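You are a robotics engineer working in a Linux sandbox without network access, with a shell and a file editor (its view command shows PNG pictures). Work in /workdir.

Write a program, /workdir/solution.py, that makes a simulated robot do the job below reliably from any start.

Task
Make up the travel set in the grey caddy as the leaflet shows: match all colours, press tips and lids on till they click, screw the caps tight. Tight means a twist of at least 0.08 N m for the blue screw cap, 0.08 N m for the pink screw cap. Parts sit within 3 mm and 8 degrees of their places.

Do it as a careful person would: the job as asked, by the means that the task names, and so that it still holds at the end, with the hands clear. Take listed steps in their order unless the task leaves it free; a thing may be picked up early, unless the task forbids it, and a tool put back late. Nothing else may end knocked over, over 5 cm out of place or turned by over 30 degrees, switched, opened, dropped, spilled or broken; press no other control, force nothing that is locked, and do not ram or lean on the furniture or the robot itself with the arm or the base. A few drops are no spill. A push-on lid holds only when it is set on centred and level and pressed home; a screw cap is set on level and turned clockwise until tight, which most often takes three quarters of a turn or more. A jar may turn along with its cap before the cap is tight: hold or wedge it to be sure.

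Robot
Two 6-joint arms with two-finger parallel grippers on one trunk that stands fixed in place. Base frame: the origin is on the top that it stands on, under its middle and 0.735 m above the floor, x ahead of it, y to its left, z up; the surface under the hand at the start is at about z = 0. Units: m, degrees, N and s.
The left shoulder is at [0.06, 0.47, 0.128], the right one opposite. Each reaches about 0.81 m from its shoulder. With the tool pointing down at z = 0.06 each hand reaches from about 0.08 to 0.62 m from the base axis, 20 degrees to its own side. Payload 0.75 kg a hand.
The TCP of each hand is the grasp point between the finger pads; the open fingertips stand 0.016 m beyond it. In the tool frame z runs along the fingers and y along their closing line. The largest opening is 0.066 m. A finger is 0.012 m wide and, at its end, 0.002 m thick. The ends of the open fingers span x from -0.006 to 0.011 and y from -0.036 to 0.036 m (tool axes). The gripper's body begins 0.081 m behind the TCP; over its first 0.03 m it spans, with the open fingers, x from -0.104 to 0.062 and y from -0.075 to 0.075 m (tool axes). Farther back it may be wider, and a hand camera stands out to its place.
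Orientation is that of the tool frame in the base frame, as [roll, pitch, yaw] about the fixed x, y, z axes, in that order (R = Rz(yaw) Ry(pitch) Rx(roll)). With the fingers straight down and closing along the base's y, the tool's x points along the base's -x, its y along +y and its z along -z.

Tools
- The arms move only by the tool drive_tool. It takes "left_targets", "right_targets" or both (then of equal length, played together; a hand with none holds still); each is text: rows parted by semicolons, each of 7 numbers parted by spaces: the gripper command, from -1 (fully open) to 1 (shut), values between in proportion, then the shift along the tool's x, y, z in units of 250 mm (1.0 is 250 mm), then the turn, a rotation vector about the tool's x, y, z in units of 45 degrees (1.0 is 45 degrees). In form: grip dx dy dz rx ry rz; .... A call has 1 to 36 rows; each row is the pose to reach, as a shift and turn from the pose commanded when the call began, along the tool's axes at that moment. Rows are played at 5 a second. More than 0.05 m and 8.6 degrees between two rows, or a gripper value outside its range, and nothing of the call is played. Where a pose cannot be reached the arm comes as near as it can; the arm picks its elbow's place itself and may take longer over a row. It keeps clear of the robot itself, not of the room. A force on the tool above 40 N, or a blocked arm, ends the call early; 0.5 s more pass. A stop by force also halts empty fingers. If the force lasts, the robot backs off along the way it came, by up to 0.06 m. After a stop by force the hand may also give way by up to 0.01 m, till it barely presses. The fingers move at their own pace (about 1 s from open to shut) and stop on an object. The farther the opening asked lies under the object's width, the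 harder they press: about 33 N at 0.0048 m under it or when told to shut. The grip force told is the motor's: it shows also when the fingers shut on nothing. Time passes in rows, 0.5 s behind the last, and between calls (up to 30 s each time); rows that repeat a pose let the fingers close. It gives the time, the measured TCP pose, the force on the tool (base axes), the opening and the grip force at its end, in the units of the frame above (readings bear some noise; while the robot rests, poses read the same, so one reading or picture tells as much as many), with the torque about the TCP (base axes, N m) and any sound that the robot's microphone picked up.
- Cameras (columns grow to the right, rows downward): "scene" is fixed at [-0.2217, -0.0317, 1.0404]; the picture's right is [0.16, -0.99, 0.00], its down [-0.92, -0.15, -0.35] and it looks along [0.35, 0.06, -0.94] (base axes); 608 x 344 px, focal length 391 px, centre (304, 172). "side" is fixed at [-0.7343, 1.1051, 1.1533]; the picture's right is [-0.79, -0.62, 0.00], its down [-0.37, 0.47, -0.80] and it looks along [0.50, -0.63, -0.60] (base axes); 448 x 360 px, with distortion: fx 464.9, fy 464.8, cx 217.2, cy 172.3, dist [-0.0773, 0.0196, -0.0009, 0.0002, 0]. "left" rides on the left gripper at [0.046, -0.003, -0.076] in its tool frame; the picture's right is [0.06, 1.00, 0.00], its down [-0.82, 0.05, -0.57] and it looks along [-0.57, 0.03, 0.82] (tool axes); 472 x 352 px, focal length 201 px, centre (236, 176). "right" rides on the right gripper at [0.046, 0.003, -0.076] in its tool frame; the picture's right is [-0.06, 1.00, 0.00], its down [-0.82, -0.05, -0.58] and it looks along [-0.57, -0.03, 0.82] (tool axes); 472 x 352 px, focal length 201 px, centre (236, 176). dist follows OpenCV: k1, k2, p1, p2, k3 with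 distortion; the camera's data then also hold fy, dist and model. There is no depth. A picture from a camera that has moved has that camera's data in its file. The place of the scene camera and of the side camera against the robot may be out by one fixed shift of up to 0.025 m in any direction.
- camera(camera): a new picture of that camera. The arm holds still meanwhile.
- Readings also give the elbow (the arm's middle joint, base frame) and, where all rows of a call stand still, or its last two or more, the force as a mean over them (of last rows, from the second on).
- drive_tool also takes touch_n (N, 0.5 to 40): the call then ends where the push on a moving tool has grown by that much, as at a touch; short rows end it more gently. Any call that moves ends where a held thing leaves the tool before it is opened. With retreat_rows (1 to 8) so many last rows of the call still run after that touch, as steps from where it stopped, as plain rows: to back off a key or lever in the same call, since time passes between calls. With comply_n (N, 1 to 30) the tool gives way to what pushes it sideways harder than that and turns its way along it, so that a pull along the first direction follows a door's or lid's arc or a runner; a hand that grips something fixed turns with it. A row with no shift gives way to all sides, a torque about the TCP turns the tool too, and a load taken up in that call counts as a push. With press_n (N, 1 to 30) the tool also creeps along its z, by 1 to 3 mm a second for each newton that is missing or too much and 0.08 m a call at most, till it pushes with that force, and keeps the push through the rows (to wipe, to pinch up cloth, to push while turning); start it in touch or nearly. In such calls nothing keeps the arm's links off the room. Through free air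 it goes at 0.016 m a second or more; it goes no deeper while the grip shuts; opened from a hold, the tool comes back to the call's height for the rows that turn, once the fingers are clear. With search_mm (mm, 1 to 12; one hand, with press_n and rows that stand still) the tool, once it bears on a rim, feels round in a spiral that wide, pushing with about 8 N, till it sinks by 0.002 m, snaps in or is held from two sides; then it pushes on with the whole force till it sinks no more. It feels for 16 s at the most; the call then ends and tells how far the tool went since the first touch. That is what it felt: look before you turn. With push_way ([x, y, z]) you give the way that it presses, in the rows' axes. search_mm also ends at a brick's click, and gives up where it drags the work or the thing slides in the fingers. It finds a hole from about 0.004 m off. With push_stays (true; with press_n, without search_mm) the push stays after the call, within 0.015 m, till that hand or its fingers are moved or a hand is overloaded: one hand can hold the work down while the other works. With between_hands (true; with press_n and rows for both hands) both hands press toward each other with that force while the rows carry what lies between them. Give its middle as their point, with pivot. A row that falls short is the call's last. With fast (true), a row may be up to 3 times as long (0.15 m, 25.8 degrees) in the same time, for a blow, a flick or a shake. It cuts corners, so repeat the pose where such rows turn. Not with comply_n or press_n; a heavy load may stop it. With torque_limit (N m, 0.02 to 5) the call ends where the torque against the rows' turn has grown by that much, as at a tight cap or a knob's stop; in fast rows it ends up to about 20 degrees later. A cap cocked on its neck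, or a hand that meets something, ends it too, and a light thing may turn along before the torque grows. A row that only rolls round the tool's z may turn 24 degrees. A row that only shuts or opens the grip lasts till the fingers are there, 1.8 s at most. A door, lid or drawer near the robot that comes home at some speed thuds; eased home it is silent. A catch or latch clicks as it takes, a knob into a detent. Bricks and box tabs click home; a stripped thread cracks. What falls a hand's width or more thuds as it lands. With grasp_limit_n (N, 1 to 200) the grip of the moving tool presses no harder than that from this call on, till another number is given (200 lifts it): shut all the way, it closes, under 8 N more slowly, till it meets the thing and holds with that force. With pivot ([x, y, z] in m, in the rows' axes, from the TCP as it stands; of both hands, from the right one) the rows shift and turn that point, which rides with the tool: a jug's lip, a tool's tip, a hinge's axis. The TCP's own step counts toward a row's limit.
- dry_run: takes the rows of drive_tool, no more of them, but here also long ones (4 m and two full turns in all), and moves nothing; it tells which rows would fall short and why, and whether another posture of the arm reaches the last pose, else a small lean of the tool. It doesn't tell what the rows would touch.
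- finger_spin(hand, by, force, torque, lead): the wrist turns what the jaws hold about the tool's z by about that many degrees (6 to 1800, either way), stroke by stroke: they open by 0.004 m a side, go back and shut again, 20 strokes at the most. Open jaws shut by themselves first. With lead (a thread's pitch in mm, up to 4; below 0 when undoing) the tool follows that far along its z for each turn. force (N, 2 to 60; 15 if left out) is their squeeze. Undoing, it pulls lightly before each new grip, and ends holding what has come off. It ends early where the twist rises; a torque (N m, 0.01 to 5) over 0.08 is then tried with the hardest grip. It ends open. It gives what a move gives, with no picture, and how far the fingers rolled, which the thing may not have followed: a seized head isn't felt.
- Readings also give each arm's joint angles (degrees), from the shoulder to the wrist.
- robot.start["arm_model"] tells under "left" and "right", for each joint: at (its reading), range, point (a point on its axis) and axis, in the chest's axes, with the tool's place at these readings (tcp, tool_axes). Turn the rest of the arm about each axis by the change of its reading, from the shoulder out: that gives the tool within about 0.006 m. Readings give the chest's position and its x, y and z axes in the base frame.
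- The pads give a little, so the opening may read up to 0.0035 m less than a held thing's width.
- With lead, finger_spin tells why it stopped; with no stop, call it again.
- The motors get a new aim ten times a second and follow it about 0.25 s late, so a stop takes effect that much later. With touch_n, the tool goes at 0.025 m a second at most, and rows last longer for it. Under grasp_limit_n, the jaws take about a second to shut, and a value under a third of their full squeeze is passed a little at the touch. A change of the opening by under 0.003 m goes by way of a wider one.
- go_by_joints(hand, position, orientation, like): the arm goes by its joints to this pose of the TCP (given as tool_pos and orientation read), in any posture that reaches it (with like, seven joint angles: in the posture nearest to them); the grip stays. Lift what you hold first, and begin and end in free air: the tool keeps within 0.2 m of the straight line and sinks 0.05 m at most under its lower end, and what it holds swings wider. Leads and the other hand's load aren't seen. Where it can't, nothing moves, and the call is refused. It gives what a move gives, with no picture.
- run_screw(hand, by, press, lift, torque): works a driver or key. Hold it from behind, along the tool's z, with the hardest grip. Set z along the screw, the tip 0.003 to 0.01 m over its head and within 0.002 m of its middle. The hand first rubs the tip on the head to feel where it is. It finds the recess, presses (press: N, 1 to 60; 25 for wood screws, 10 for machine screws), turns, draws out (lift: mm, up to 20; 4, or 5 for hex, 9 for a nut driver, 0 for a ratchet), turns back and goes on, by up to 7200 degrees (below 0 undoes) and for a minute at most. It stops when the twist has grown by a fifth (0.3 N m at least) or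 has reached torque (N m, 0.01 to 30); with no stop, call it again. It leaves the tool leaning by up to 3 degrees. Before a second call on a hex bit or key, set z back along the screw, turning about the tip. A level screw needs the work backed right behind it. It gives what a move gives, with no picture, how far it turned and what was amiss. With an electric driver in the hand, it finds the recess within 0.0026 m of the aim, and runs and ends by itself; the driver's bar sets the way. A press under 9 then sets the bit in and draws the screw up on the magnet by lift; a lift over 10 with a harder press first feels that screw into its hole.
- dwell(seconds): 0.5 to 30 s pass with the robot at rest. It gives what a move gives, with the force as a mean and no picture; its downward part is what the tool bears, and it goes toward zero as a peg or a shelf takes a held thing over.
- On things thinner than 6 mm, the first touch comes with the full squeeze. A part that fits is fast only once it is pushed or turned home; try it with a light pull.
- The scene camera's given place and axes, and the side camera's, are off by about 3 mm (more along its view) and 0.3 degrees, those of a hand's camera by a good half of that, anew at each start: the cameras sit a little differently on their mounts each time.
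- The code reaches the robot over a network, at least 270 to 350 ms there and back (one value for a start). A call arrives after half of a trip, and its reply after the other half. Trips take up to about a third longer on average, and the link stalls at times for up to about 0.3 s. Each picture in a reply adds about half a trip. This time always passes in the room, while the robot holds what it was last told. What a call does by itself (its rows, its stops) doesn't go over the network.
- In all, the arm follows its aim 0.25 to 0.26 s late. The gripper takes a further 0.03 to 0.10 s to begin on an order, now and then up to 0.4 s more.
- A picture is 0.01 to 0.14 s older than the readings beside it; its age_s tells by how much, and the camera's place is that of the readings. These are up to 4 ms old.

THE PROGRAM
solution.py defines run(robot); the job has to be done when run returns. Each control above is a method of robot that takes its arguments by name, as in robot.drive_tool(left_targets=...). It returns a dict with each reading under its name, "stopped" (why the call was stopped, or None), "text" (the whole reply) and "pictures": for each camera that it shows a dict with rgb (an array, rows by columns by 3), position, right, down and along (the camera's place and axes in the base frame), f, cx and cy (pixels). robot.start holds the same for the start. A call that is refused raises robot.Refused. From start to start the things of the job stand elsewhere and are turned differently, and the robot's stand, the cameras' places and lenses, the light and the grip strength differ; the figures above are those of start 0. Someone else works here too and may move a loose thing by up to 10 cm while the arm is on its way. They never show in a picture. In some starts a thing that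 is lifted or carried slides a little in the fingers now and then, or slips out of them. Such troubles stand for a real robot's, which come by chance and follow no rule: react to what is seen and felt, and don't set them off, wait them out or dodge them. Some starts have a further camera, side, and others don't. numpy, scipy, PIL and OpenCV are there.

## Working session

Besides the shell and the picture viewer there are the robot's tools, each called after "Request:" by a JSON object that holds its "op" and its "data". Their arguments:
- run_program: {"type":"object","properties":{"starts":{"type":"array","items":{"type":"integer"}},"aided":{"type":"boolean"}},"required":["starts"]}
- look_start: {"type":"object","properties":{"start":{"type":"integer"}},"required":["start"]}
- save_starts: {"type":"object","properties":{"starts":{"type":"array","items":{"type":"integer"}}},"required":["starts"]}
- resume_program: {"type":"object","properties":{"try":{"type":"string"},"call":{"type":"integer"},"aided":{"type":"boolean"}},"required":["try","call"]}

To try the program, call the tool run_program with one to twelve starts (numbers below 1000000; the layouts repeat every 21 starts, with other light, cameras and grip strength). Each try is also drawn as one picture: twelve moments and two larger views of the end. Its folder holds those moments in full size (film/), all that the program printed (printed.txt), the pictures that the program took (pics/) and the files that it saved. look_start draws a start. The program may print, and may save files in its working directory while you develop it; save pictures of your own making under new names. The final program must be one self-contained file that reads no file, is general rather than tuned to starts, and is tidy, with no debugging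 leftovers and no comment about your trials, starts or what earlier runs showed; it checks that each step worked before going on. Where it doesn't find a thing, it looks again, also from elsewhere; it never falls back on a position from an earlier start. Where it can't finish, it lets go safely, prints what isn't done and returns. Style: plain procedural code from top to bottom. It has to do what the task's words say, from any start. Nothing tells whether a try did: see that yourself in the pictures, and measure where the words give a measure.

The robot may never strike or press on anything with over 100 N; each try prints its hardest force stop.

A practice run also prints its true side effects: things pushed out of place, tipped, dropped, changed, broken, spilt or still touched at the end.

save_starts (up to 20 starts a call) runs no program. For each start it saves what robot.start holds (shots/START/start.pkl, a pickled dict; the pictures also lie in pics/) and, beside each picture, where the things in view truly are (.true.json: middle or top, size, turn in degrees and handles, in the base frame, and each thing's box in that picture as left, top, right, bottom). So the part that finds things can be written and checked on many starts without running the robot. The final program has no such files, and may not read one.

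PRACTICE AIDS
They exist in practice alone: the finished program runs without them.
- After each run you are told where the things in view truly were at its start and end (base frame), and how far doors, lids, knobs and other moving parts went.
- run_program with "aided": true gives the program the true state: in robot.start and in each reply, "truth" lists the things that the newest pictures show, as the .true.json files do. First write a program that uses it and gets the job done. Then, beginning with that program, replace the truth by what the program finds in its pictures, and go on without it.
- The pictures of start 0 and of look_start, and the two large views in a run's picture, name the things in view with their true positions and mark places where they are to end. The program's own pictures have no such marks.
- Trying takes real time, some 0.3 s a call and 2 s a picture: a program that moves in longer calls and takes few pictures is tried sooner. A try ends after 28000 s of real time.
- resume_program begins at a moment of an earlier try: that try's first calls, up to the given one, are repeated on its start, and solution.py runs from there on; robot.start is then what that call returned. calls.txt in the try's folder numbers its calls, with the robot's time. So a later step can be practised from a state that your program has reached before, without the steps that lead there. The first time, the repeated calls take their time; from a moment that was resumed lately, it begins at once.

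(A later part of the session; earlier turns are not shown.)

Request:
{"op": "run_program", "data": {"starts": [156,157,158,159,160,161,162,163,164,165,166,167]}}

```text
start 156: the program ran to its end; ended at 811 s after 530 calls; force stops 0; side effects: none; picture: runs/037_start156/film.png
truly, at the start (base frame, m): travel caddy middle [0.148, 0.012, 0.014], turned -108.0 degrees; blue dropper bottle middle [-0.036, -0.107, 0.033], turned -125.0 degrees; pink dropper bottle middle [0.045, 0.296, 0.041], turned 64.0 degrees; flat lens case middle [0.022, -0.211, 0.014], turned 133.0 degrees; pocket mirror middle [0.206, -0.195, 0.037], turned -90.0 degrees; lens applicator middle [0.205, 0.225, 0.038], turned -90.0 degrees; blue dropper tip middle [0.015, 0.211, 0.006], turned -104.0 degrees; blue screw cap middle [0.105, 0.359, 0.016], turned 102.0 degrees; pink dropper tip middle [-0.022, 0.241, 0.012], turned 33.0 degrees; pink screw cap middle [0.159, 0.371, 0.016], turned -24.0 degrees; white press lid middle [0.095, -0.124, 0.014], turned 36.0 degrees; green press lid middle [0.186, -0.27, 0.014], turned -118.0 degrees; first travel set parts board middle [0.14, 0.225, 0.01], turned -90.0 degrees; second travel set parts board middle [0.14, -0.195, 0.011], turned -90.0 degrees
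truly, at the end (base frame, m): travel caddy middle [0.147, 0.015, 0.014], turned -108.0 degrees; blue dropper bottle middle [0.188, 0.061, 0.041], turned -19.0 degrees; pink dropper bottle middle [0.171, 0.01, 0.041], turned -108.0 degrees; flat lens case middle [0.131, 0.05, 0.031], turned -108.0 degrees; pocket mirror middle [0.157, -0.043, 0.039], turned -107.0 degrees; lens applicator middle [0.109, -0.026, 0.038], turned -47.0 degrees; blue dropper tip middle [0.188, 0.061, 0.079], turned 147.0 degrees; blue screw cap middle [0.188, 0.061, 0.079], turned -125.0 degrees; pink dropper tip middle [0.171, 0.01, 0.079], turned 70.0 degrees; pink screw cap middle [0.171, 0.01, 0.079], turned 56.0 degrees; white press lid middle [0.137, 0.068, 0.037], turned 20.0 degrees; green press lid middle [0.126, 0.033, 0.037], turned -10.0 degrees; first travel set parts board middle [0.14, 0.225, 0.01], turned -90.0 degrees; second travel set parts board middle [0.14, -0.195, 0.011], turned -90.0 degrees; travel set leaflet middle [0.389, 0.007, 0.133], turned -83.0 degrees
green lid: the green lid lies otherwise than it seemed
green lid: the green lid lies otherwise than it seemed
green lid: the green lid lies otherwise than it seemed
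The travel set is made up.

start 157: the program ran to its end; ended at 996 s after 621 calls; force stops 0; side effects: none; picture: runs/037_start157/film.png
truly, at the start (base frame, m): travel caddy middle [0.12, 0.022, 0.014], turned -84.0 degrees; blue dropper bottle middle [0.072, 0.167, 0.021], turned 164.0 degrees; pink dropper bottle middle [0.217, 0.033, 0.033], turned -74.0 degrees; flat lens case middle [0.077, -0.125, 0.019], turned 127.0 degrees; pocket mirror middle [0.206, -0.195, 0.037], turned -90.0 degrees; lens applicator middle [0.205, 0.225, 0.038], turned -90.0 degrees; blue dropper tip middle [0.003, 0.2, 0.012], turned 31.0 degrees; blue screw cap middle [0.268, 0.246, 0.011], turned 88.0 degrees; pink dropper tip middle [0.225, 0.343, 0.012], turned -47.0 degrees; pink screw cap middle [0.011, 0.243, 0.011], turned 82.0 degrees; white press lid middle [0.049, -0.331, 0.006], turned 42.0 degrees; green press lid middle [0.189, -0.278, 0.014], turned 76.0 degrees; travel set leaflet middle [0.392, 0.043, 0.133], turned -92.0 degrees; second travel set parts board middle [0.14, -0.195, 0.011], turned -90.0 degrees; first travel set parts board middle [0.14, 0.225, 0.01], turned -90.0 degrees
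truly, at the end (base frame, m): travel caddy middle [0.123, 0.027, 0.014], turned -83.0 degrees; blue dropper bottle middle [0.139, 0.085, 0.041], turned -83.0 degrees; pink dropper bottle middle [0.146, 0.031, 0.041], turned 4.0 degrees; flat lens case middle [0.093, 0.052, 0.031], turned -83.0 degrees; pocket mirror middle [0.156, -0.022, 0.039], turned -83.0 degrees; lens applicator middle [0.105, -0.028, 0.038], turned -76.0 degrees; blue dropper tip middle [0.139, 0.085, 0.079], turned 20.0 degrees; blue screw cap middle [0.139, 0.085, 0.079], turned -22.0 degrees; pink screw cap middle [0.146, 0.031, 0.079], turned 171.0 degrees; white press lid middle [0.091, 0.07, 0.037], turned -103.0 degrees; green press lid middle [0.095, 0.034, 0.037], turned -147.0 degrees; first travel set parts board middle [0.139, 0.226, 0.01], turned -90.0 degrees; second travel set parts board middle [0.14, -0.195, 0.011], turned -90.0 degrees; travel set leaflet middle [0.392, 0.043, 0.133], turned -92.0 degrees
blue tip: the blue tip is not where it was
The travel set is made up.

start 158: the program ran to its end; ended at 814 s after 549 calls; force stops 0; side effects: none; picture: runs/037_start158/film.png
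truly, at the start (base frame, m): travel caddy middle [0.127, -0.052, 0.014], turned -95.0 degrees; blue dropper bottle middle [0.223, 0.102, 0.041], turned -163.0 degrees; pink dropper bottle middle [-0.038, 0.123, 0.033], turned -176.0 degrees; flat lens case middle [0.019, -0.192, 0.014], turned 152.0 degrees; pocket mirror middle [0.206, -0.245, 0.037], turned -90.0 degrees; lens applicator middle [0.205, 0.175, 0.038], turned -90.0 degrees; blue dropper tip middle [0.216, 0.141, 0.02], turned 103.0 degrees; blue screw cap middle [0.156, 0.224, 0.024], turned -152.0 degrees; pink dropper tip middle [0.082, 0.293, 0.012], turned 120.0 degrees; pink screw cap middle [0.247, 0.329, 0.016], turned 116.0 degrees; white press lid middle [0.148, -0.299, 0.014], turned 68.0 degrees; green press lid middle [-0.054, -0.232, 0.006], turned -80.0 degrees; travel set leaflet middle [0.364, 0.018, 0.133], turned -91.0 degrees; first travel set parts board middle [0.14, 0.175, 0.01], turned -90.0 degrees; second travel set parts board middle [0.14, -0.245, 0.011], turned -90.0 degrees
truly, at the end (base frame, m): travel caddy middle [0.129, -0.048, 0.014], turned -95.0 degrees; blue dropper bottle middle [0.158, 0.005, 0.041], turned -95.0 degrees; pink dropper bottle middle [0.153, -0.048, 0.041], turned -8.0 degrees; flat lens case middle [0.106, -0.017, 0.031], turned -95.0 degrees; pocket mirror middle [0.15, -0.102, 0.039], turned -95.0 degrees; lens applicator middle [0.101, -0.098, 0.038], turned -130.0 degrees; blue dropper tip middle [0.158, 0.005, 0.079], turned -144.0 degrees; blue screw cap middle [0.158, 0.005, 0.079], turned 147.0 degrees; pink dropper tip middle [0.153, -0.048, 0.079], turned -95.0 degrees; pink screw cap middle [0.153, -0.048, 0.079], turned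 20.0 degrees; white press lid middle [0.108, 0.001, 0.037], turned 107.0 degrees; green press lid middle [0.104, -0.035, 0.037], turned 98.0 degrees; second travel set parts board middle [0.14, -0.245, 0.011], turned -90.0 degrees; first travel set parts board middle [0.14, 0.175, 0.01], turned -90.0 degrees; travel set leaflet middle [0.364, 0.018, 0.133], turned -91.0 degrees
pink bottle: things near the pink bottle have moved
The travel set is made up.

start 159: the program ran to its end; ended at 806 s after 543 calls; force stops 0; side effects: none; picture: runs/037_start159/film.png
truly, at the start (base frame, m): travel caddy middle [0.15, -0.043, 0.014], turned -90.0 degrees; blue dropper bottle middle [0.009, 0.324, 0.033], turned -158.0 degrees; pink dropper bottle middle [0.142, 0.056, 0.034], turned -90.0 degrees; flat lens case middle [0.04, -0.144, 0.012], turned -3.0 degrees; pocket mirror middle [0.206, -0.245, 0.037], turned -90.0 degrees; lens applicator middle [0.181, 0.174, 0.038], turned -88.0 degrees; blue dropper tip middle [0.241, 0.178, 0.006], turned 71.0 degrees; blue screw cap middle [0.107, 0.324, 0.016], turned -38.0 degrees; pink dropper tip middle [0.247, -0.061, 0.012], turned 89.0 degrees; pink screw cap middle [0.147, 0.256, 0.024], turned -54.0 degrees; white press lid middle [0.225, -0.32, 0.014], turned -59.0 degrees; green press lid middle [0.393, -0.322, 0.006], turned -156.0 degrees; travel set leaflet middle [0.383, -0.023, 0.133], turned -89.0 degrees; second travel set parts board middle [0.14, -0.245, 0.011], turned -90.0 degrees; first travel set parts board middle [0.116, 0.172, 0.01], turned -88.0 degrees
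truly, at the end (base frame, m): travel caddy middle [0.149, -0.037, 0.014], turned -89.0 degrees; blue dropper bottle middle [0.172, 0.02, 0.041], turned 90.0 degrees; pink dropper bottle middle [0.173, -0.035, 0.041], turned 178.0 degrees; flat lens case middle [0.123, -0.008, 0.031], turned -89.0 degrees; pocket mirror middle [0.176, -0.089, 0.039], turned -89.0 degrees; lens applicator middle [0.126, -0.089, 0.038], turned 8.0 degrees; blue dropper tip middle [0.172, 0.02, 0.079], turned 21.0 degrees; blue screw cap middle [0.172, 0.02, 0.079], turned -180.0 degrees; pink dropper tip middle [0.173, -0.035, 0.079], turned -131.0 degrees; pink screw cap middle [0.173, -0.035, 0.079], turned -27.0 degrees; white press lid middle [0.122, 0.01, 0.037], turned 132.0 degrees; green press lid middle [0.123, -0.026, 0.037], turned -157.0 degrees; second travel set parts board middle [0.138, -0.245, 0.011], turned -90.0 degrees; first travel set parts board middle [0.115, 0.172, 0.01], turned -88.0 degrees; travel set leaflet middle [0.383, -0.023, 0.133], turned -89.0 degrees
The travel set is made up.

start 160: the program ran to its end; ended at 870 s after 546 calls; force stops 0; side effects: none; picture: runs/037_start160/film.png
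truly, at the start (base frame, m): travel caddy middle [0.137, 0.0, 0.014], turned -85.0 degrees; blue dropper bottle middle [0.271, 0.225, 0.031], turned -177.0 degrees; pink dropper bottle middle [0.132, 0.367, 0.033], turned -63.0 degrees; flat lens case middle [0.072, -0.289, 0.017], turned 38.0 degrees; pocket mirror middle [0.214, -0.212, 0.037], turned -89.0 degrees; lens applicator middle [0.205, 0.225, 0.038], turned -90.0 degrees; blue dropper tip middle [0.007, 0.252, 0.006], turned -99.0 degrees; blue screw cap middle [0.055, 0.202, 0.024], turned 24.0 degrees; pink dropper tip middle [0.169, 0.192, 0.02], turned -87.0 degrees; pink screw cap middle [0.121, 0.141, 0.024], turned 36.0 degrees; white press lid middle [0.242, -0.055, 0.006], turned -93.0 degrees; green press lid middle [0.238, 0.066, 0.006], turned 164.0 degrees; travel set leaflet middle [0.374, 0.036, 0.133], turned -90.0 degrees; first travel set parts board middle [0.14, 0.225, 0.01], turned -90.0 degrees; second travel set parts board middle [0.148, -0.213, 0.011], turned -89.0 degrees
truly, at the end (base frame, m): travel caddy middle [0.14, 0.003, 0.014], turned -84.0 degrees; blue dropper bottle middle [0.158, 0.061, 0.041], turned 4.0 degrees; pink dropper bottle middle [0.163, 0.007, 0.041], turned 5.0 degrees; flat lens case middle [0.11, 0.028, 0.031], turned -84.0 degrees; pocket mirror middle [0.17, -0.047, 0.039], turned -85.0 degrees; lens applicator middle [0.121, -0.052, 0.038], turned -85.0 degrees; blue dropper tip middle [0.158, 0.061, 0.079], turned 4.0 degrees; blue screw cap middle [0.158, 0.061, 0.079], turned 148.0 degrees; pink dropper tip middle [0.163, 0.007, 0.079], turned 114.0 degrees; pink screw cap middle [0.163, 0.007, 0.079], turned -12.0 degrees; white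 press lid middle [0.109, 0.046, 0.037], turned 149.0 degrees; green press lid middle [0.112, 0.01, 0.037], turned -174.0 degrees; first travel set parts board middle [0.139, 0.226, 0.01], turned -90.0 degrees; second travel set parts board middle [0.147, -0.213, 0.011], turned -89.0 degrees; travel set leaflet middle [0.374, 0.036, 0.133], turned -90.0 degrees
green lid: the green lid is not where it was
The travel set is made up.

start 161: the program ran to its end; ended at 836 s after 564 calls; force stops 0; side effects: none; picture: runs/037_start161/film.png
truly, at the start (base frame, m): travel caddy middle [0.167, -0.079, 0.014], turned 1.0 degrees; blue dropper bottle middle [0.205, 0.214, 0.041], turned -120.0 degrees; pink dropper bottle middle [0.076, 0.257, 0.041], turned 119.0 degrees; flat lens case middle [0.205, -0.318, 0.017], turned 87.0 degrees; pocket mirror middle [0.207, -0.24, 0.037], turned -91.0 degrees; lens applicator middle [0.205, 0.175, 0.038], turned -90.0 degrees; blue dropper tip middle [0.266, 0.251, 0.006], turned -35.0 degrees; blue screw cap middle [-0.055, 0.075, 0.016], turned -117.0 degrees; pink dropper tip middle [0.14, 0.301, 0.012], turned -13.0 degrees; pink screw cap middle [0.243, 0.041, 0.016], turned -165.0 degrees; white press lid middle [0.155, 0.045, 0.006], turned 161.0 degrees; green press lid middle [0.0, -0.116, 0.006], turned 158.0 degrees; travel set leaflet middle [0.386, -0.005, 0.133], turned -86.0 degrees; first travel set parts board middle [0.14, 0.175, 0.01], turned -90.0 degrees; second travel set parts board middle [0.141, -0.239, 0.011], turned -91.0 degrees
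truly, at the end (base frame, m): travel caddy middle [0.168, -0.078, 0.014], turned 2.0 degrees; blue dropper bottle middle [0.111, -0.056, 0.041], turned 2.0 degrees; pink dropper bottle middle [0.165, -0.054, 0.041], turned -1.0 degrees; flat lens case middle [0.14, -0.105, 0.031], turned 2.0 degrees; pocket mirror middle [0.218, -0.05, 0.039], turned 2.0 degrees; lens applicator middle [0.221, -0.1, 0.038], turned -39.0 degrees; blue dropper tip middle [0.111, -0.056, 0.079], turned 53.0 degrees; blue screw cap middle [0.111, -0.056, 0.079], turned -150.0 degrees; pink dropper tip middle [0.165, -0.054, 0.079], turned 114.0 degrees; pink screw cap middle [0.165, -0.054, 0.079], turned 29.0 degrees; white press lid middle [0.122, -0.106, 0.037], turned -81.0 degrees; green press lid middle [0.158, -0.105, 0.037], turned -34.0 degrees; second travel set parts board middle [0.141, -0.239, 0.011], turned -91.0 degrees; first travel set parts board middle [0.14, 0.175, 0.01], turned -90.0 degrees; travel set leaflet middle [0.386, -0.005, 0.133], turned -86.0 degrees
The travel set is made up.

start 162: the program ran to its end; ended at 988 s after 629 calls; force stops 0; side effects: none; picture: runs/037_start162/film.png
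truly, at the start (base frame, m): travel caddy middle [0.141, -0.028, 0.014], turned -92.0 degrees; blue dropper bottle middle [0.043, 0.132, 0.041], turned 12.0 degrees; pink dropper bottle middle [0.231, 0.348, 0.033], turned -112.0 degrees; flat lens case middle [0.018, -0.265, 0.009], turned -88.0 degrees; pocket mirror middle [0.206, -0.245, 0.037], turned -90.0 degrees; lens applicator middle [0.205, 0.175, 0.038], turned -90.0 degrees; blue dropper tip middle [0.086, 0.321, 0.012], turned 39.0 degrees; blue screw cap middle [0.136, 0.321, 0.016], turned 99.0 degrees; pink dropper tip middle [0.266, 0.283, 0.006], turned 118.0 degrees; pink screw cap middle [0.263, 0.237, 0.011], turned 92.0 degrees; white press lid middle [0.009, -0.131, 0.006], turned -42.0 degrees; green press lid middle [0.139, -0.313, 0.014], turned -105.0 degrees; travel set leaflet middle [0.367, -0.04, 0.133], turned -92.0 degrees; first travel set parts board middle [0.14, 0.175, 0.01], turned -90.0 degrees; second travel set parts board middle [0.14, -0.245, 0.011], turned -90.0 degrees
truly, at the end (base frame, m): travel caddy middle [0.143, -0.026, 0.014], turned -92.0 degrees; blue dropper bottle middle [0.169, 0.03, 0.041], turned -2.0 degrees; pink dropper bottle middle [0.166, -0.025, 0.041], turned -92.0 degrees; flat lens case middle [0.118, 0.005, 0.031], turned -92.0 degrees; pocket mirror middle [0.166, -0.078, 0.039], turned -92.0 degrees; lens applicator middle [0.117, -0.076, 0.038], turned -4.0 degrees; blue dropper tip middle [0.169, 0.03, 0.079], turned 169.0 degrees; blue screw cap middle [0.169, 0.03, 0.079], turned -35.0 degrees; pink dropper tip middle [0.166, -0.025, 0.079], turned 150.0 degrees; pink screw cap middle [0.166, -0.025, 0.079], turned -3.0 degrees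; white press lid middle [0.119, 0.023, 0.037], turned 17.0 degrees; green press lid middle [0.117, -0.013, 0.037], turned 144.0 degrees; second travel set parts board middle [0.14, -0.245, 0.011], turned -90.0 degrees; first travel set parts board middle [0.14, 0.176, 0.01], turned -90.0 degrees; travel set leaflet middle [0.367, -0.04, 0.133], turned -92.0 degrees
blue tip: the left arm was stopped: stopped in row 12 (left hand): the held thing left the tool; the commanded pose is now the measured one
pink tip: the fingers have missed the pink tip
pink tip: the fingers do not get round the pink tip
The travel set is made up.

start 163: the program ran to its end; ended at 793 s after 537 calls; force stops 0; side effects: none; picture: runs/037_start163/film.png
truly, at the start (base frame, m): travel caddy middle [0.158, -0.056, 0.014], turned -89.0 degrees; blue dropper bottle middle [0.179, 0.135, 0.041], turned 178.0 degrees; pink dropper bottle middle [0.223, 0.059, 0.033], turned 175.0 degrees; flat lens case middle [0.021, -0.262, 0.014], turned -50.0 degrees; pocket mirror middle [0.206, -0.245, 0.037], turned -90.0 degrees; lens applicator middle [0.205, 0.175, 0.038], turned -90.0 degrees; blue dropper tip middle [0.035, -0.132, 0.012], turned 6.0 degrees; blue screw cap middle [0.125, 0.311, 0.016], turned 107.0 degrees; pink screw cap middle [0.067, 0.197, 0.024], turned -40.0 degrees; white press lid middle [0.102, -0.266, 0.014], turned -52.0 degrees; green press lid middle [0.196, -0.339, 0.011], turned -132.0 degrees; second travel set parts board middle [0.14, -0.245, 0.011], turned -90.0 degrees; first travel set parts board middle [0.14, 0.175, 0.01], turned -90.0 degrees
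truly, at the end (base frame, m): travel caddy middle [0.161, -0.055, 0.014], turned -90.0 degrees; blue dropper bottle middle [0.185, 0.001, 0.041], turned 179.0 degrees; pink dropper bottle middle [0.185, -0.053, 0.041], turned 87.0 degrees; flat lens case middle [0.135, -0.026, 0.031], turned -90.0 degrees; pocket mirror middle [0.188, -0.108, 0.039], turned -90.0 degrees; lens applicator middle [0.137, -0.108, 0.038], turned -65.0 degrees; blue dropper tip middle [0.185, 0.001, 0.079], turned 45.0 degrees; blue screw cap middle [0.185, 0.001, 0.079], turned -49.0 degrees; pink screw cap middle [0.185, -0.053, 0.079], turned -38.0 degrees; white press lid middle [0.135, -0.008, 0.037], turned -34.0 degrees; green press lid middle [0.135, -0.044, 0.037], turned -88.0 degrees; second travel set parts board middle [0.14, -0.245, 0.011], turned -90.0 degrees; first travel set parts board middle [0.139, 0.176, 0.01], turned -90.0 degrees; travel set leaflet middle [0.371, -0.01, 0.133], turned -90.0 degrees
The travel set is made up.

start 164: the program ran to its end; ended at 956 s after 633 calls; force stops 0; side effects: none; picture: runs/037_start164/film.png
truly, at the start (base frame, m): travel caddy middle [0.151, -0.042, 0.014], turned -90.0 degrees; blue dropper bottle middle [-0.009, 0.279, 0.013], turned -75.0 degrees; pink dropper bottle middle [0.226, 0.389, 0.033], turned 116.0 degrees; flat lens case middle [0.021, -0.156, 0.013], turned 122.0 degrees; pocket mirror middle [0.206, -0.245, 0.037], turned -90.0 degrees; lens applicator middle [0.205, 0.175, 0.038], turned -90.0 degrees; blue dropper tip middle [0.18, 0.059, 0.006], turned 117.0 degrees; blue screw cap middle [0.031, 0.317, 0.016], turned 159.0 degrees; pink dropper tip middle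 [0.142, 0.32, 0.012], turned -63.0 degrees; pink screw cap middle [0.002, 0.166, 0.016], turned -119.0 degrees; white press lid middle [0.094, -0.338, 0.011], turned -166.0 degrees; green press lid middle [0.204, -0.303, 0.014], turned -62.0 degrees; travel set leaflet middle [0.387, 0.016, 0.133], turned -89.0 degrees; first travel set parts board middle [0.14, 0.175, 0.01], turned -90.0 degrees; second travel set parts board middle [0.14, -0.245, 0.011], turned -90.0 degrees
truly, at the end (base frame, m): travel caddy middle [0.151, -0.033, 0.014], turned -89.0 degrees; blue dropper bottle middle [0.174, 0.024, 0.041], turned -89.0 degrees; pink dropper bottle middle [0.175, -0.03, 0.041], turned -179.0 degrees; flat lens case middle [0.125, -0.004, 0.031], turned -89.0 degrees; pocket mirror middle [0.178, -0.085, 0.039], turned -88.0 degrees; lens applicator middle [0.128, -0.085, 0.038], turned -89.0 degrees; blue dropper tip middle [0.174, 0.024, 0.079], turned 51.0 degrees; blue screw cap middle [0.174, 0.024, 0.079], turned 27.0 degrees; pink dropper tip middle [0.175, -0.03, 0.079], turned 132.0 degrees; pink screw cap middle [0.175, -0.03, 0.079], turned 95.0 degrees; white press lid middle [0.125, 0.014, 0.037], turned -6.0 degrees; green press lid middle [0.126, -0.022, 0.037], turned 63.0 degrees; second travel set parts board middle [0.14, -0.245, 0.011], turned -90.0 degrees; first travel set parts board middle [0.139, 0.176, 0.01], turned -90.0 degrees; travel set leaflet middle [0.387, 0.016, 0.133], turned -89.0 degrees
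blue tip: the left arm was stopped: stopped in row 4 (left hand): the held thing left the tool; the commanded pose is now the measured one
pink cap: the left arm was stopped: stopped in row 11 (left hand): the held thing left the tool; the commanded pose is now the measured one
The travel set is made up.

start 165: the program ran to its end; ended at 818 s after 552 calls; force stops 0; side effects: none; picture: runs/037_start165/film.png
truly, at the start (base frame, m): travel caddy middle [0.136, -0.046, 0.014], turned -88.0 degrees; blue dropper bottle middle [-0.041, 0.072, 0.033], turned -75.0 degrees; pink dropper bottle middle [0.055, 0.231, 0.041], turned -55.0 degrees; flat lens case middle [0.018, -0.202, 0.009], turned 103.0 degrees; pocket mirror middle [0.21, -0.252, 0.037], turned -91.0 degrees; lens applicator middle [0.205, 0.175, 0.038], turned -90.0 degrees; blue dropper tip middle [0.22, -0.039, 0.012], turned -156.0 degrees; blue screw cap middle [-0.047, 0.207, 0.016], turned -151.0 degrees; pink dropper tip middle [0.269, 0.1, 0.007], turned -66.0 degrees; pink screw cap middle [0.105, 0.23, 0.024], turned 169.0 degrees; white press lid middle [0.156, -0.269, 0.014], turned -106.0 degrees; green press lid middle [0.237, -0.115, 0.006], turned 86.0 degrees; travel set leaflet middle [0.382, -0.035, 0.133], turned -88.0 degrees; second travel set parts board middle [0.144, -0.251, 0.011], turned -91.0 degrees; first travel set parts board middle [0.14, 0.175, 0.01], turned -90.0 degrees
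truly, at the end (base frame, m): travel caddy middle [0.138, -0.039, 0.014], turned -88.0 degrees; blue dropper bottle middle [0.161, 0.018, 0.041], turned -178.0 degrees; pink dropper bottle middle [0.163, -0.036, 0.041], turned 91.0 degrees; flat lens case middle [0.112, -0.011, 0.031], turned -89.0 degrees; pocket mirror middle [0.166, -0.09, 0.039], turned -88.0 degrees; lens applicator middle [0.116, -0.092, 0.038], turned -14.0 degrees; blue dropper tip middle [0.161, 0.018, 0.079], turned 55.0 degrees; blue screw cap middle [0.161, 0.018, 0.079], turned -99.0 degrees; pink dropper tip middle [0.163, -0.036, 0.079], turned 41.0 degrees; pink screw cap middle [0.163, -0.036, 0.079], turned 136.0 degrees; white press lid middle [0.111, 0.007, 0.037], turned 11.0 degrees; green press lid middle [0.112, -0.029, 0.037], turned -166.0 degrees; second travel set parts board middle [0.143, -0.251, 0.011], turned -91.0 degrees; first travel set parts board middle [0.14, 0.175, 0.01], turned -90.0 degrees; travel set leaflet middle [0.382, -0.035, 0.133], turned -88.0 degrees
blue bottle: things near the blue bottle have moved
The travel set is made up.

start 166: the program ran to its end; ended at 1242 s after 778 calls; force stops 0; side effects: none; picture: runs/037_start166/film.png
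truly, at the start (base frame, m): travel caddy middle [0.138, -0.053, 0.014], turned -91.0 degrees; blue dropper bottle middle [0.035, 0.131, 0.041], turned 77.0 degrees; pink dropper bottle middle [0.227, -0.099, 0.033], turned 150.0 degrees; flat lens case middle [0.048, -0.253, 0.019], turned 5.0 degrees; pocket mirror middle [0.206, -0.245, 0.037], turned -90.0 degrees; lens applicator middle [0.197, 0.167, 0.038], turned -93.0 degrees; blue screw cap middle [0.136, 0.297, 0.011], turned -1.0 degrees; pink screw cap middle [0.133, 0.055, 0.011], turned -4.0 degrees; white press lid middle [0.038, -0.151, 0.01], turned -25.0 degrees; green press lid middle [0.16, -0.214, 0.014], turned -96.0 degrees; travel set leaflet middle [0.392, 0.029, 0.133], turned -86.0 degrees; first travel set parts board middle [0.132, 0.17, 0.01], turned -93.0 degrees; second travel set parts board middle [0.14, -0.245, 0.011], turned -90.0 degrees
truly, at the end (base frame, m): travel caddy middle [0.141, -0.054, 0.014], turned -92.0 degrees; blue dropper bottle middle [0.167, 0.001, 0.041], turned 178.0 degrees; pink dropper bottle middle [0.165, -0.053, 0.041], turned -94.0 degrees; flat lens case middle [0.116, -0.025, 0.031], turned -92.0 degrees; pocket mirror middle [0.165, -0.108, 0.039], turned -92.0 degrees; lens applicator middle [0.115, -0.105, 0.038], turned -83.0 degrees; blue dropper tip middle [0.167, 0.001, 0.079], turned -66.0 degrees; blue screw cap middle [0.224, 0.73, 0.011], turned 65.0 degrees; pink screw cap middle [0.165, -0.053, 0.079], turned -47.0 degrees; white press lid middle [0.117, -0.007, 0.037], turned 120.0 degrees; green press lid middle [0.115, -0.042, 0.037], turned 162.0 degrees; second travel set parts board middle [0.139, -0.245, 0.011], turned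 -90.0 degrees; first travel set parts board middle [0.131, 0.171, 0.01], turned -93.0 degrees; travel set leaflet middle [0.392, 0.029, 0.133], turned -86.0 degrees
blue cap: the left arm was stopped: stopped in row 10 (left hand): the held thing left the tool; the commanded pose is now the measured one
pink cap: the caddy is not where it was
blue cap: the blue cap is not to be seen
pink cap: the pink cap is not where it was
blue cap: the blue cap is not to be seen
pink cap: the caddy is not where it was
blue cap: the blue cap is not to be seen
pink cap: the pink cap is upside down
Not done: blue cap

start 167: the program ran to its end; ended at 823 s after 516 calls; force stops 0; side effects: none; picture: runs/037_start167/film.png
truly, at the start (base frame, m): travel caddy middle [0.129, -0.036, 0.014], turned -87.0 degrees; blue dropper bottle middle [-0.029, 0.086, 0.033], turned -71.0 degrees; pink dropper bottle middle [-0.014, 0.235, 0.033], turned 31.0 degrees; flat lens case middle [0.189, -0.371, 0.014], turned 65.0 degrees; pocket mirror middle [0.211, -0.266, 0.037], turned -96.0 degrees; lens applicator middle [0.205, 0.175, 0.038], turned -90.0 degrees; blue dropper tip middle [0.25, 0.069, 0.012], turned 55.0 degrees; blue screw cap middle [0.151, 0.257, 0.024], turned 64.0 degrees; pink dropper tip middle [0.215, 0.147, 0.02], turned -83.0 degrees; pink screw cap middle [0.23, 0.253, 0.024], turned 139.0 degrees; white press lid middle [-0.002, -0.08, 0.006], turned 13.0 degrees; green press lid middle [0.173, -0.245, 0.014], turned 150.0 degrees; travel set leaflet middle [0.389, -0.015, 0.133], turned -93.0 degrees; second travel set parts board middle [0.145, -0.259, 0.011], turned -96.0 degrees; first travel set parts board middle [0.14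, 0.175, 0.01], turned -90.0 degrees
truly, at the end (base frame, m): travel caddy middle [0.131, -0.033, 0.014], turned -88.0 degrees; blue dropper bottle middle [0.153, 0.024, 0.041], turned 91.0 degrees; pink dropper bottle middle [0.155, -0.031, 0.041], turned -88.0 degrees; flat lens case middle [0.105, -0.006, 0.031], turned -88.0 degrees; pocket mirror middle [0.159, -0.084, 0.039], turned -87.0 degrees; lens applicator middle [0.11, -0.086, 0.038], turned -156.0 degrees; blue dropper tip middle [0.153, 0.024, 0.079], turned 43.0 degrees; blue screw cap middle [0.153, 0.024, 0.079], turned 177.0 degrees; pink dropper tip middle [0.155, -0.031, 0.079], turned -93.0 degrees; pink screw cap middle [0.155, -0.031, 0.079], turned -123.0 degrees; white press lid middle [0.104, 0.012, 0.037], turned 55.0 degrees; green press lid middle [0.106, -0.024, 0.037], turned 161.0 degrees; second travel set parts board middle [0.145, -0.259, 0.011], turned -96.0 degrees; first travel set parts board middle [0.14, 0.176, 0.01], turned -90.0 degrees; travel set leaflet middle [0.389, -0.015, 0.133], turned -93.0 degrees
The travel set is made up.
```

```bash
cd /workdir; export OMP_NUM_THREADS=1 OPENBLAS_NUM_THREADS=1; grep "TROUBLE\|PLAN . *.*cap\|thud\|SLID" runs/037_start166/dbg.txt | cut -c1-200 | head -40; ls runs/037_start166 runs/037_start166/film; grep -n "on_table\|SEARCH_GRID\|'wall'\|'table'" src/*.py | cut -c1-120
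```

```text
[176 276] PLAN blue cap cost=4.13 effort=0.58 hand=left slant=1.47 spin=0.00 opening=0.04 release=0.03 turn=1.05 (0 21 8 23) from [139.4 298.5 12.0] 90.10
[190 302] TROUBLE blue cap the left arm was stopped: stopped in row 10 (left hand): the held thing left the tool; the commanded pose is now the measured one
[192 305] PLAN pink cap cost=3.19 effort=0.02 hand=right slant=1.47 spin=0.00 opening=0.04 release=0.03 turn=5.50 (0 21 8 23) from [135.9 56.3 11.8] 90.19
[211 340] TROUBLE pink cap the caddy is not where it was
[294 474] TROUBLE blue cap the blue cap is not to be seen
[294 474] PLAN pink cap cost=2.11 effort=1.15 hand=right slant=0.84 spin=0.00 opening=0.04 release=0.03 turn=3.93 (0 21 8 23) from [319.8 -319.7 11.6] 90.85
[298 487] TROUBLE pink cap the pink cap is not where it was
[366 609] TROUBLE blue cap the blue cap is not to be seen
[372 616] PLAN pink cap cost=2.56 effort=0.28 hand=right slant=1.26 spin=0.00 opening=0.04 release=0.03 turn=3.67 (0 21 8 23) from [327.4 -417.6 12.9] 89.92
[385 641]   SLID 0.64 70.26 [0.7 0.6 2.2 -1.7 3.2 -0.3]
[385 641] TROUBLE pink cap the caddy is not where it was
[470 784] TROUBLE blue cap the blue cap is not to be seen
[470 784] PLAN pink cap cost=2.08 effort=1.12 hand=right slant=0.84 spin=0.00 opening=0.04 release=0.03 turn=5.50 (0 21 8 23) from [360.4 -419.6 11.3] 89.25
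[510 838] TROUBLE pink cap the pink cap is upside down
[513 844]   SLID 0.74 80.70 [1.7 -0.7 -0.5 -0.1 -0.1 0.0]
[523 858] PLAN pink cap cost=2.22 effort=0.67 hand=right slant=1.05 spin=0.00 opening=0.04 release=0.03 turn=5.76 (0 21 8 23) from [359.9 -420.7 11.2] 90.32
runs/037_start166:
calls.txt
ck_applicator.pkl
ck_blue_bottle.pkl
ck_blue_cap.pkl
ck_blue_tip.pkl
ck_case.pkl
ck_green_lid.pkl
ck_mirror.pkl
ck_survey.pkl
dbg.txt
film
film.png
log.pkl
pics
printed.txt
snap.pkl
solution.py

runs/037_start166/film:
00_0s.png
01_39s.png
02_99s.png
03_142s.png
04_200s.png
05_276s.png
06_442s.png
07_611s.png
08_798s.png
09_938s.png
10_1098s.png
11_1242s.png
src/2_shapes.py:102:    'table': shape(slab(3000, 3000, -100, 0)),
src/2_shapes.py:103:    'wall': shape(slab(3000, 200, 0, 1500)),
src/2_shapes.py:138:    'table': pose(), 'wall': shift(0, -0.695, 0), 'mast foot': pose(), 'mast': shift(0, 0, 0.105) @ 
src/3_move.py:191:                         clearance(hand, q, opening, {'table': shift(z=SAFE_HEIGHT - 0.03)}, load)])
src/5_find.py:20:def on_table(points):
src/5_find.py:31:        keep = on_table(points) & (areas < 2.5 * usual) & (areas > 0.15 * usual)
src/5_find.py:154:        plain = on_table(floor)
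src/5_find.py:226:            if area >= 5 and 0.08 < share < 6 and on_table(points[0]) and SIDE.get(name.split()[0], 0)
src/5_find.py:250:    solid = {other: frame for other, frame in all_but(name, 'table', 'caddy', *HOLDERS).items()}
src/6_plan.py:36:    body = {name: frame for name, frame in things.items() if name in FURNITURE and name != 'table' or n
src/6_plan.py:37:    floor = {name: frame for name, frame in things.items() if name in ('table', 'caddy', *HOLDERS)}
src/6_plan.py:118:    room = distance(grid + 0.012 * UP, all_but(name, 'table', *HOLDERS), 0.1)
src/6_plan.py:119:    level = (np.ptp(around, axis=1) == 0) & (distance(grid + 0.004 * UP, all_but(name, 'table'), 0.01)
src/6_plan.py:217:    low = clearance(hand, joints_for(hand, tool), opening, {'table': pose()}, load_of(hand), SAFE_HEIG
src/7_handle.py:13:SEARCH_GRID = np.mgrid[0:0.37:0.18, -0.425:0.43:0.17, 0:1].reshape(3, -1).T
src/7_handle.py:235:    for point in [last] * 3 + sorted(SEARCH_GRID, key=lambda point: length(point - last)):
src/7_handle.py:246:    points = [last] * 3 + sorted(SEARCH_GRID, key=lambda point: length(point - last))
src/7_handle.py:403:    if not review_around(goal[:3, 3], view) and distance(mapped(goal, SHAPES[name]['hull']), all_but
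src/7_handle.py:759:        low = clearance(hand, arm['q'], arm['width'], {'table': pose()}, None, SAFE_HEIGHT)[0]
```

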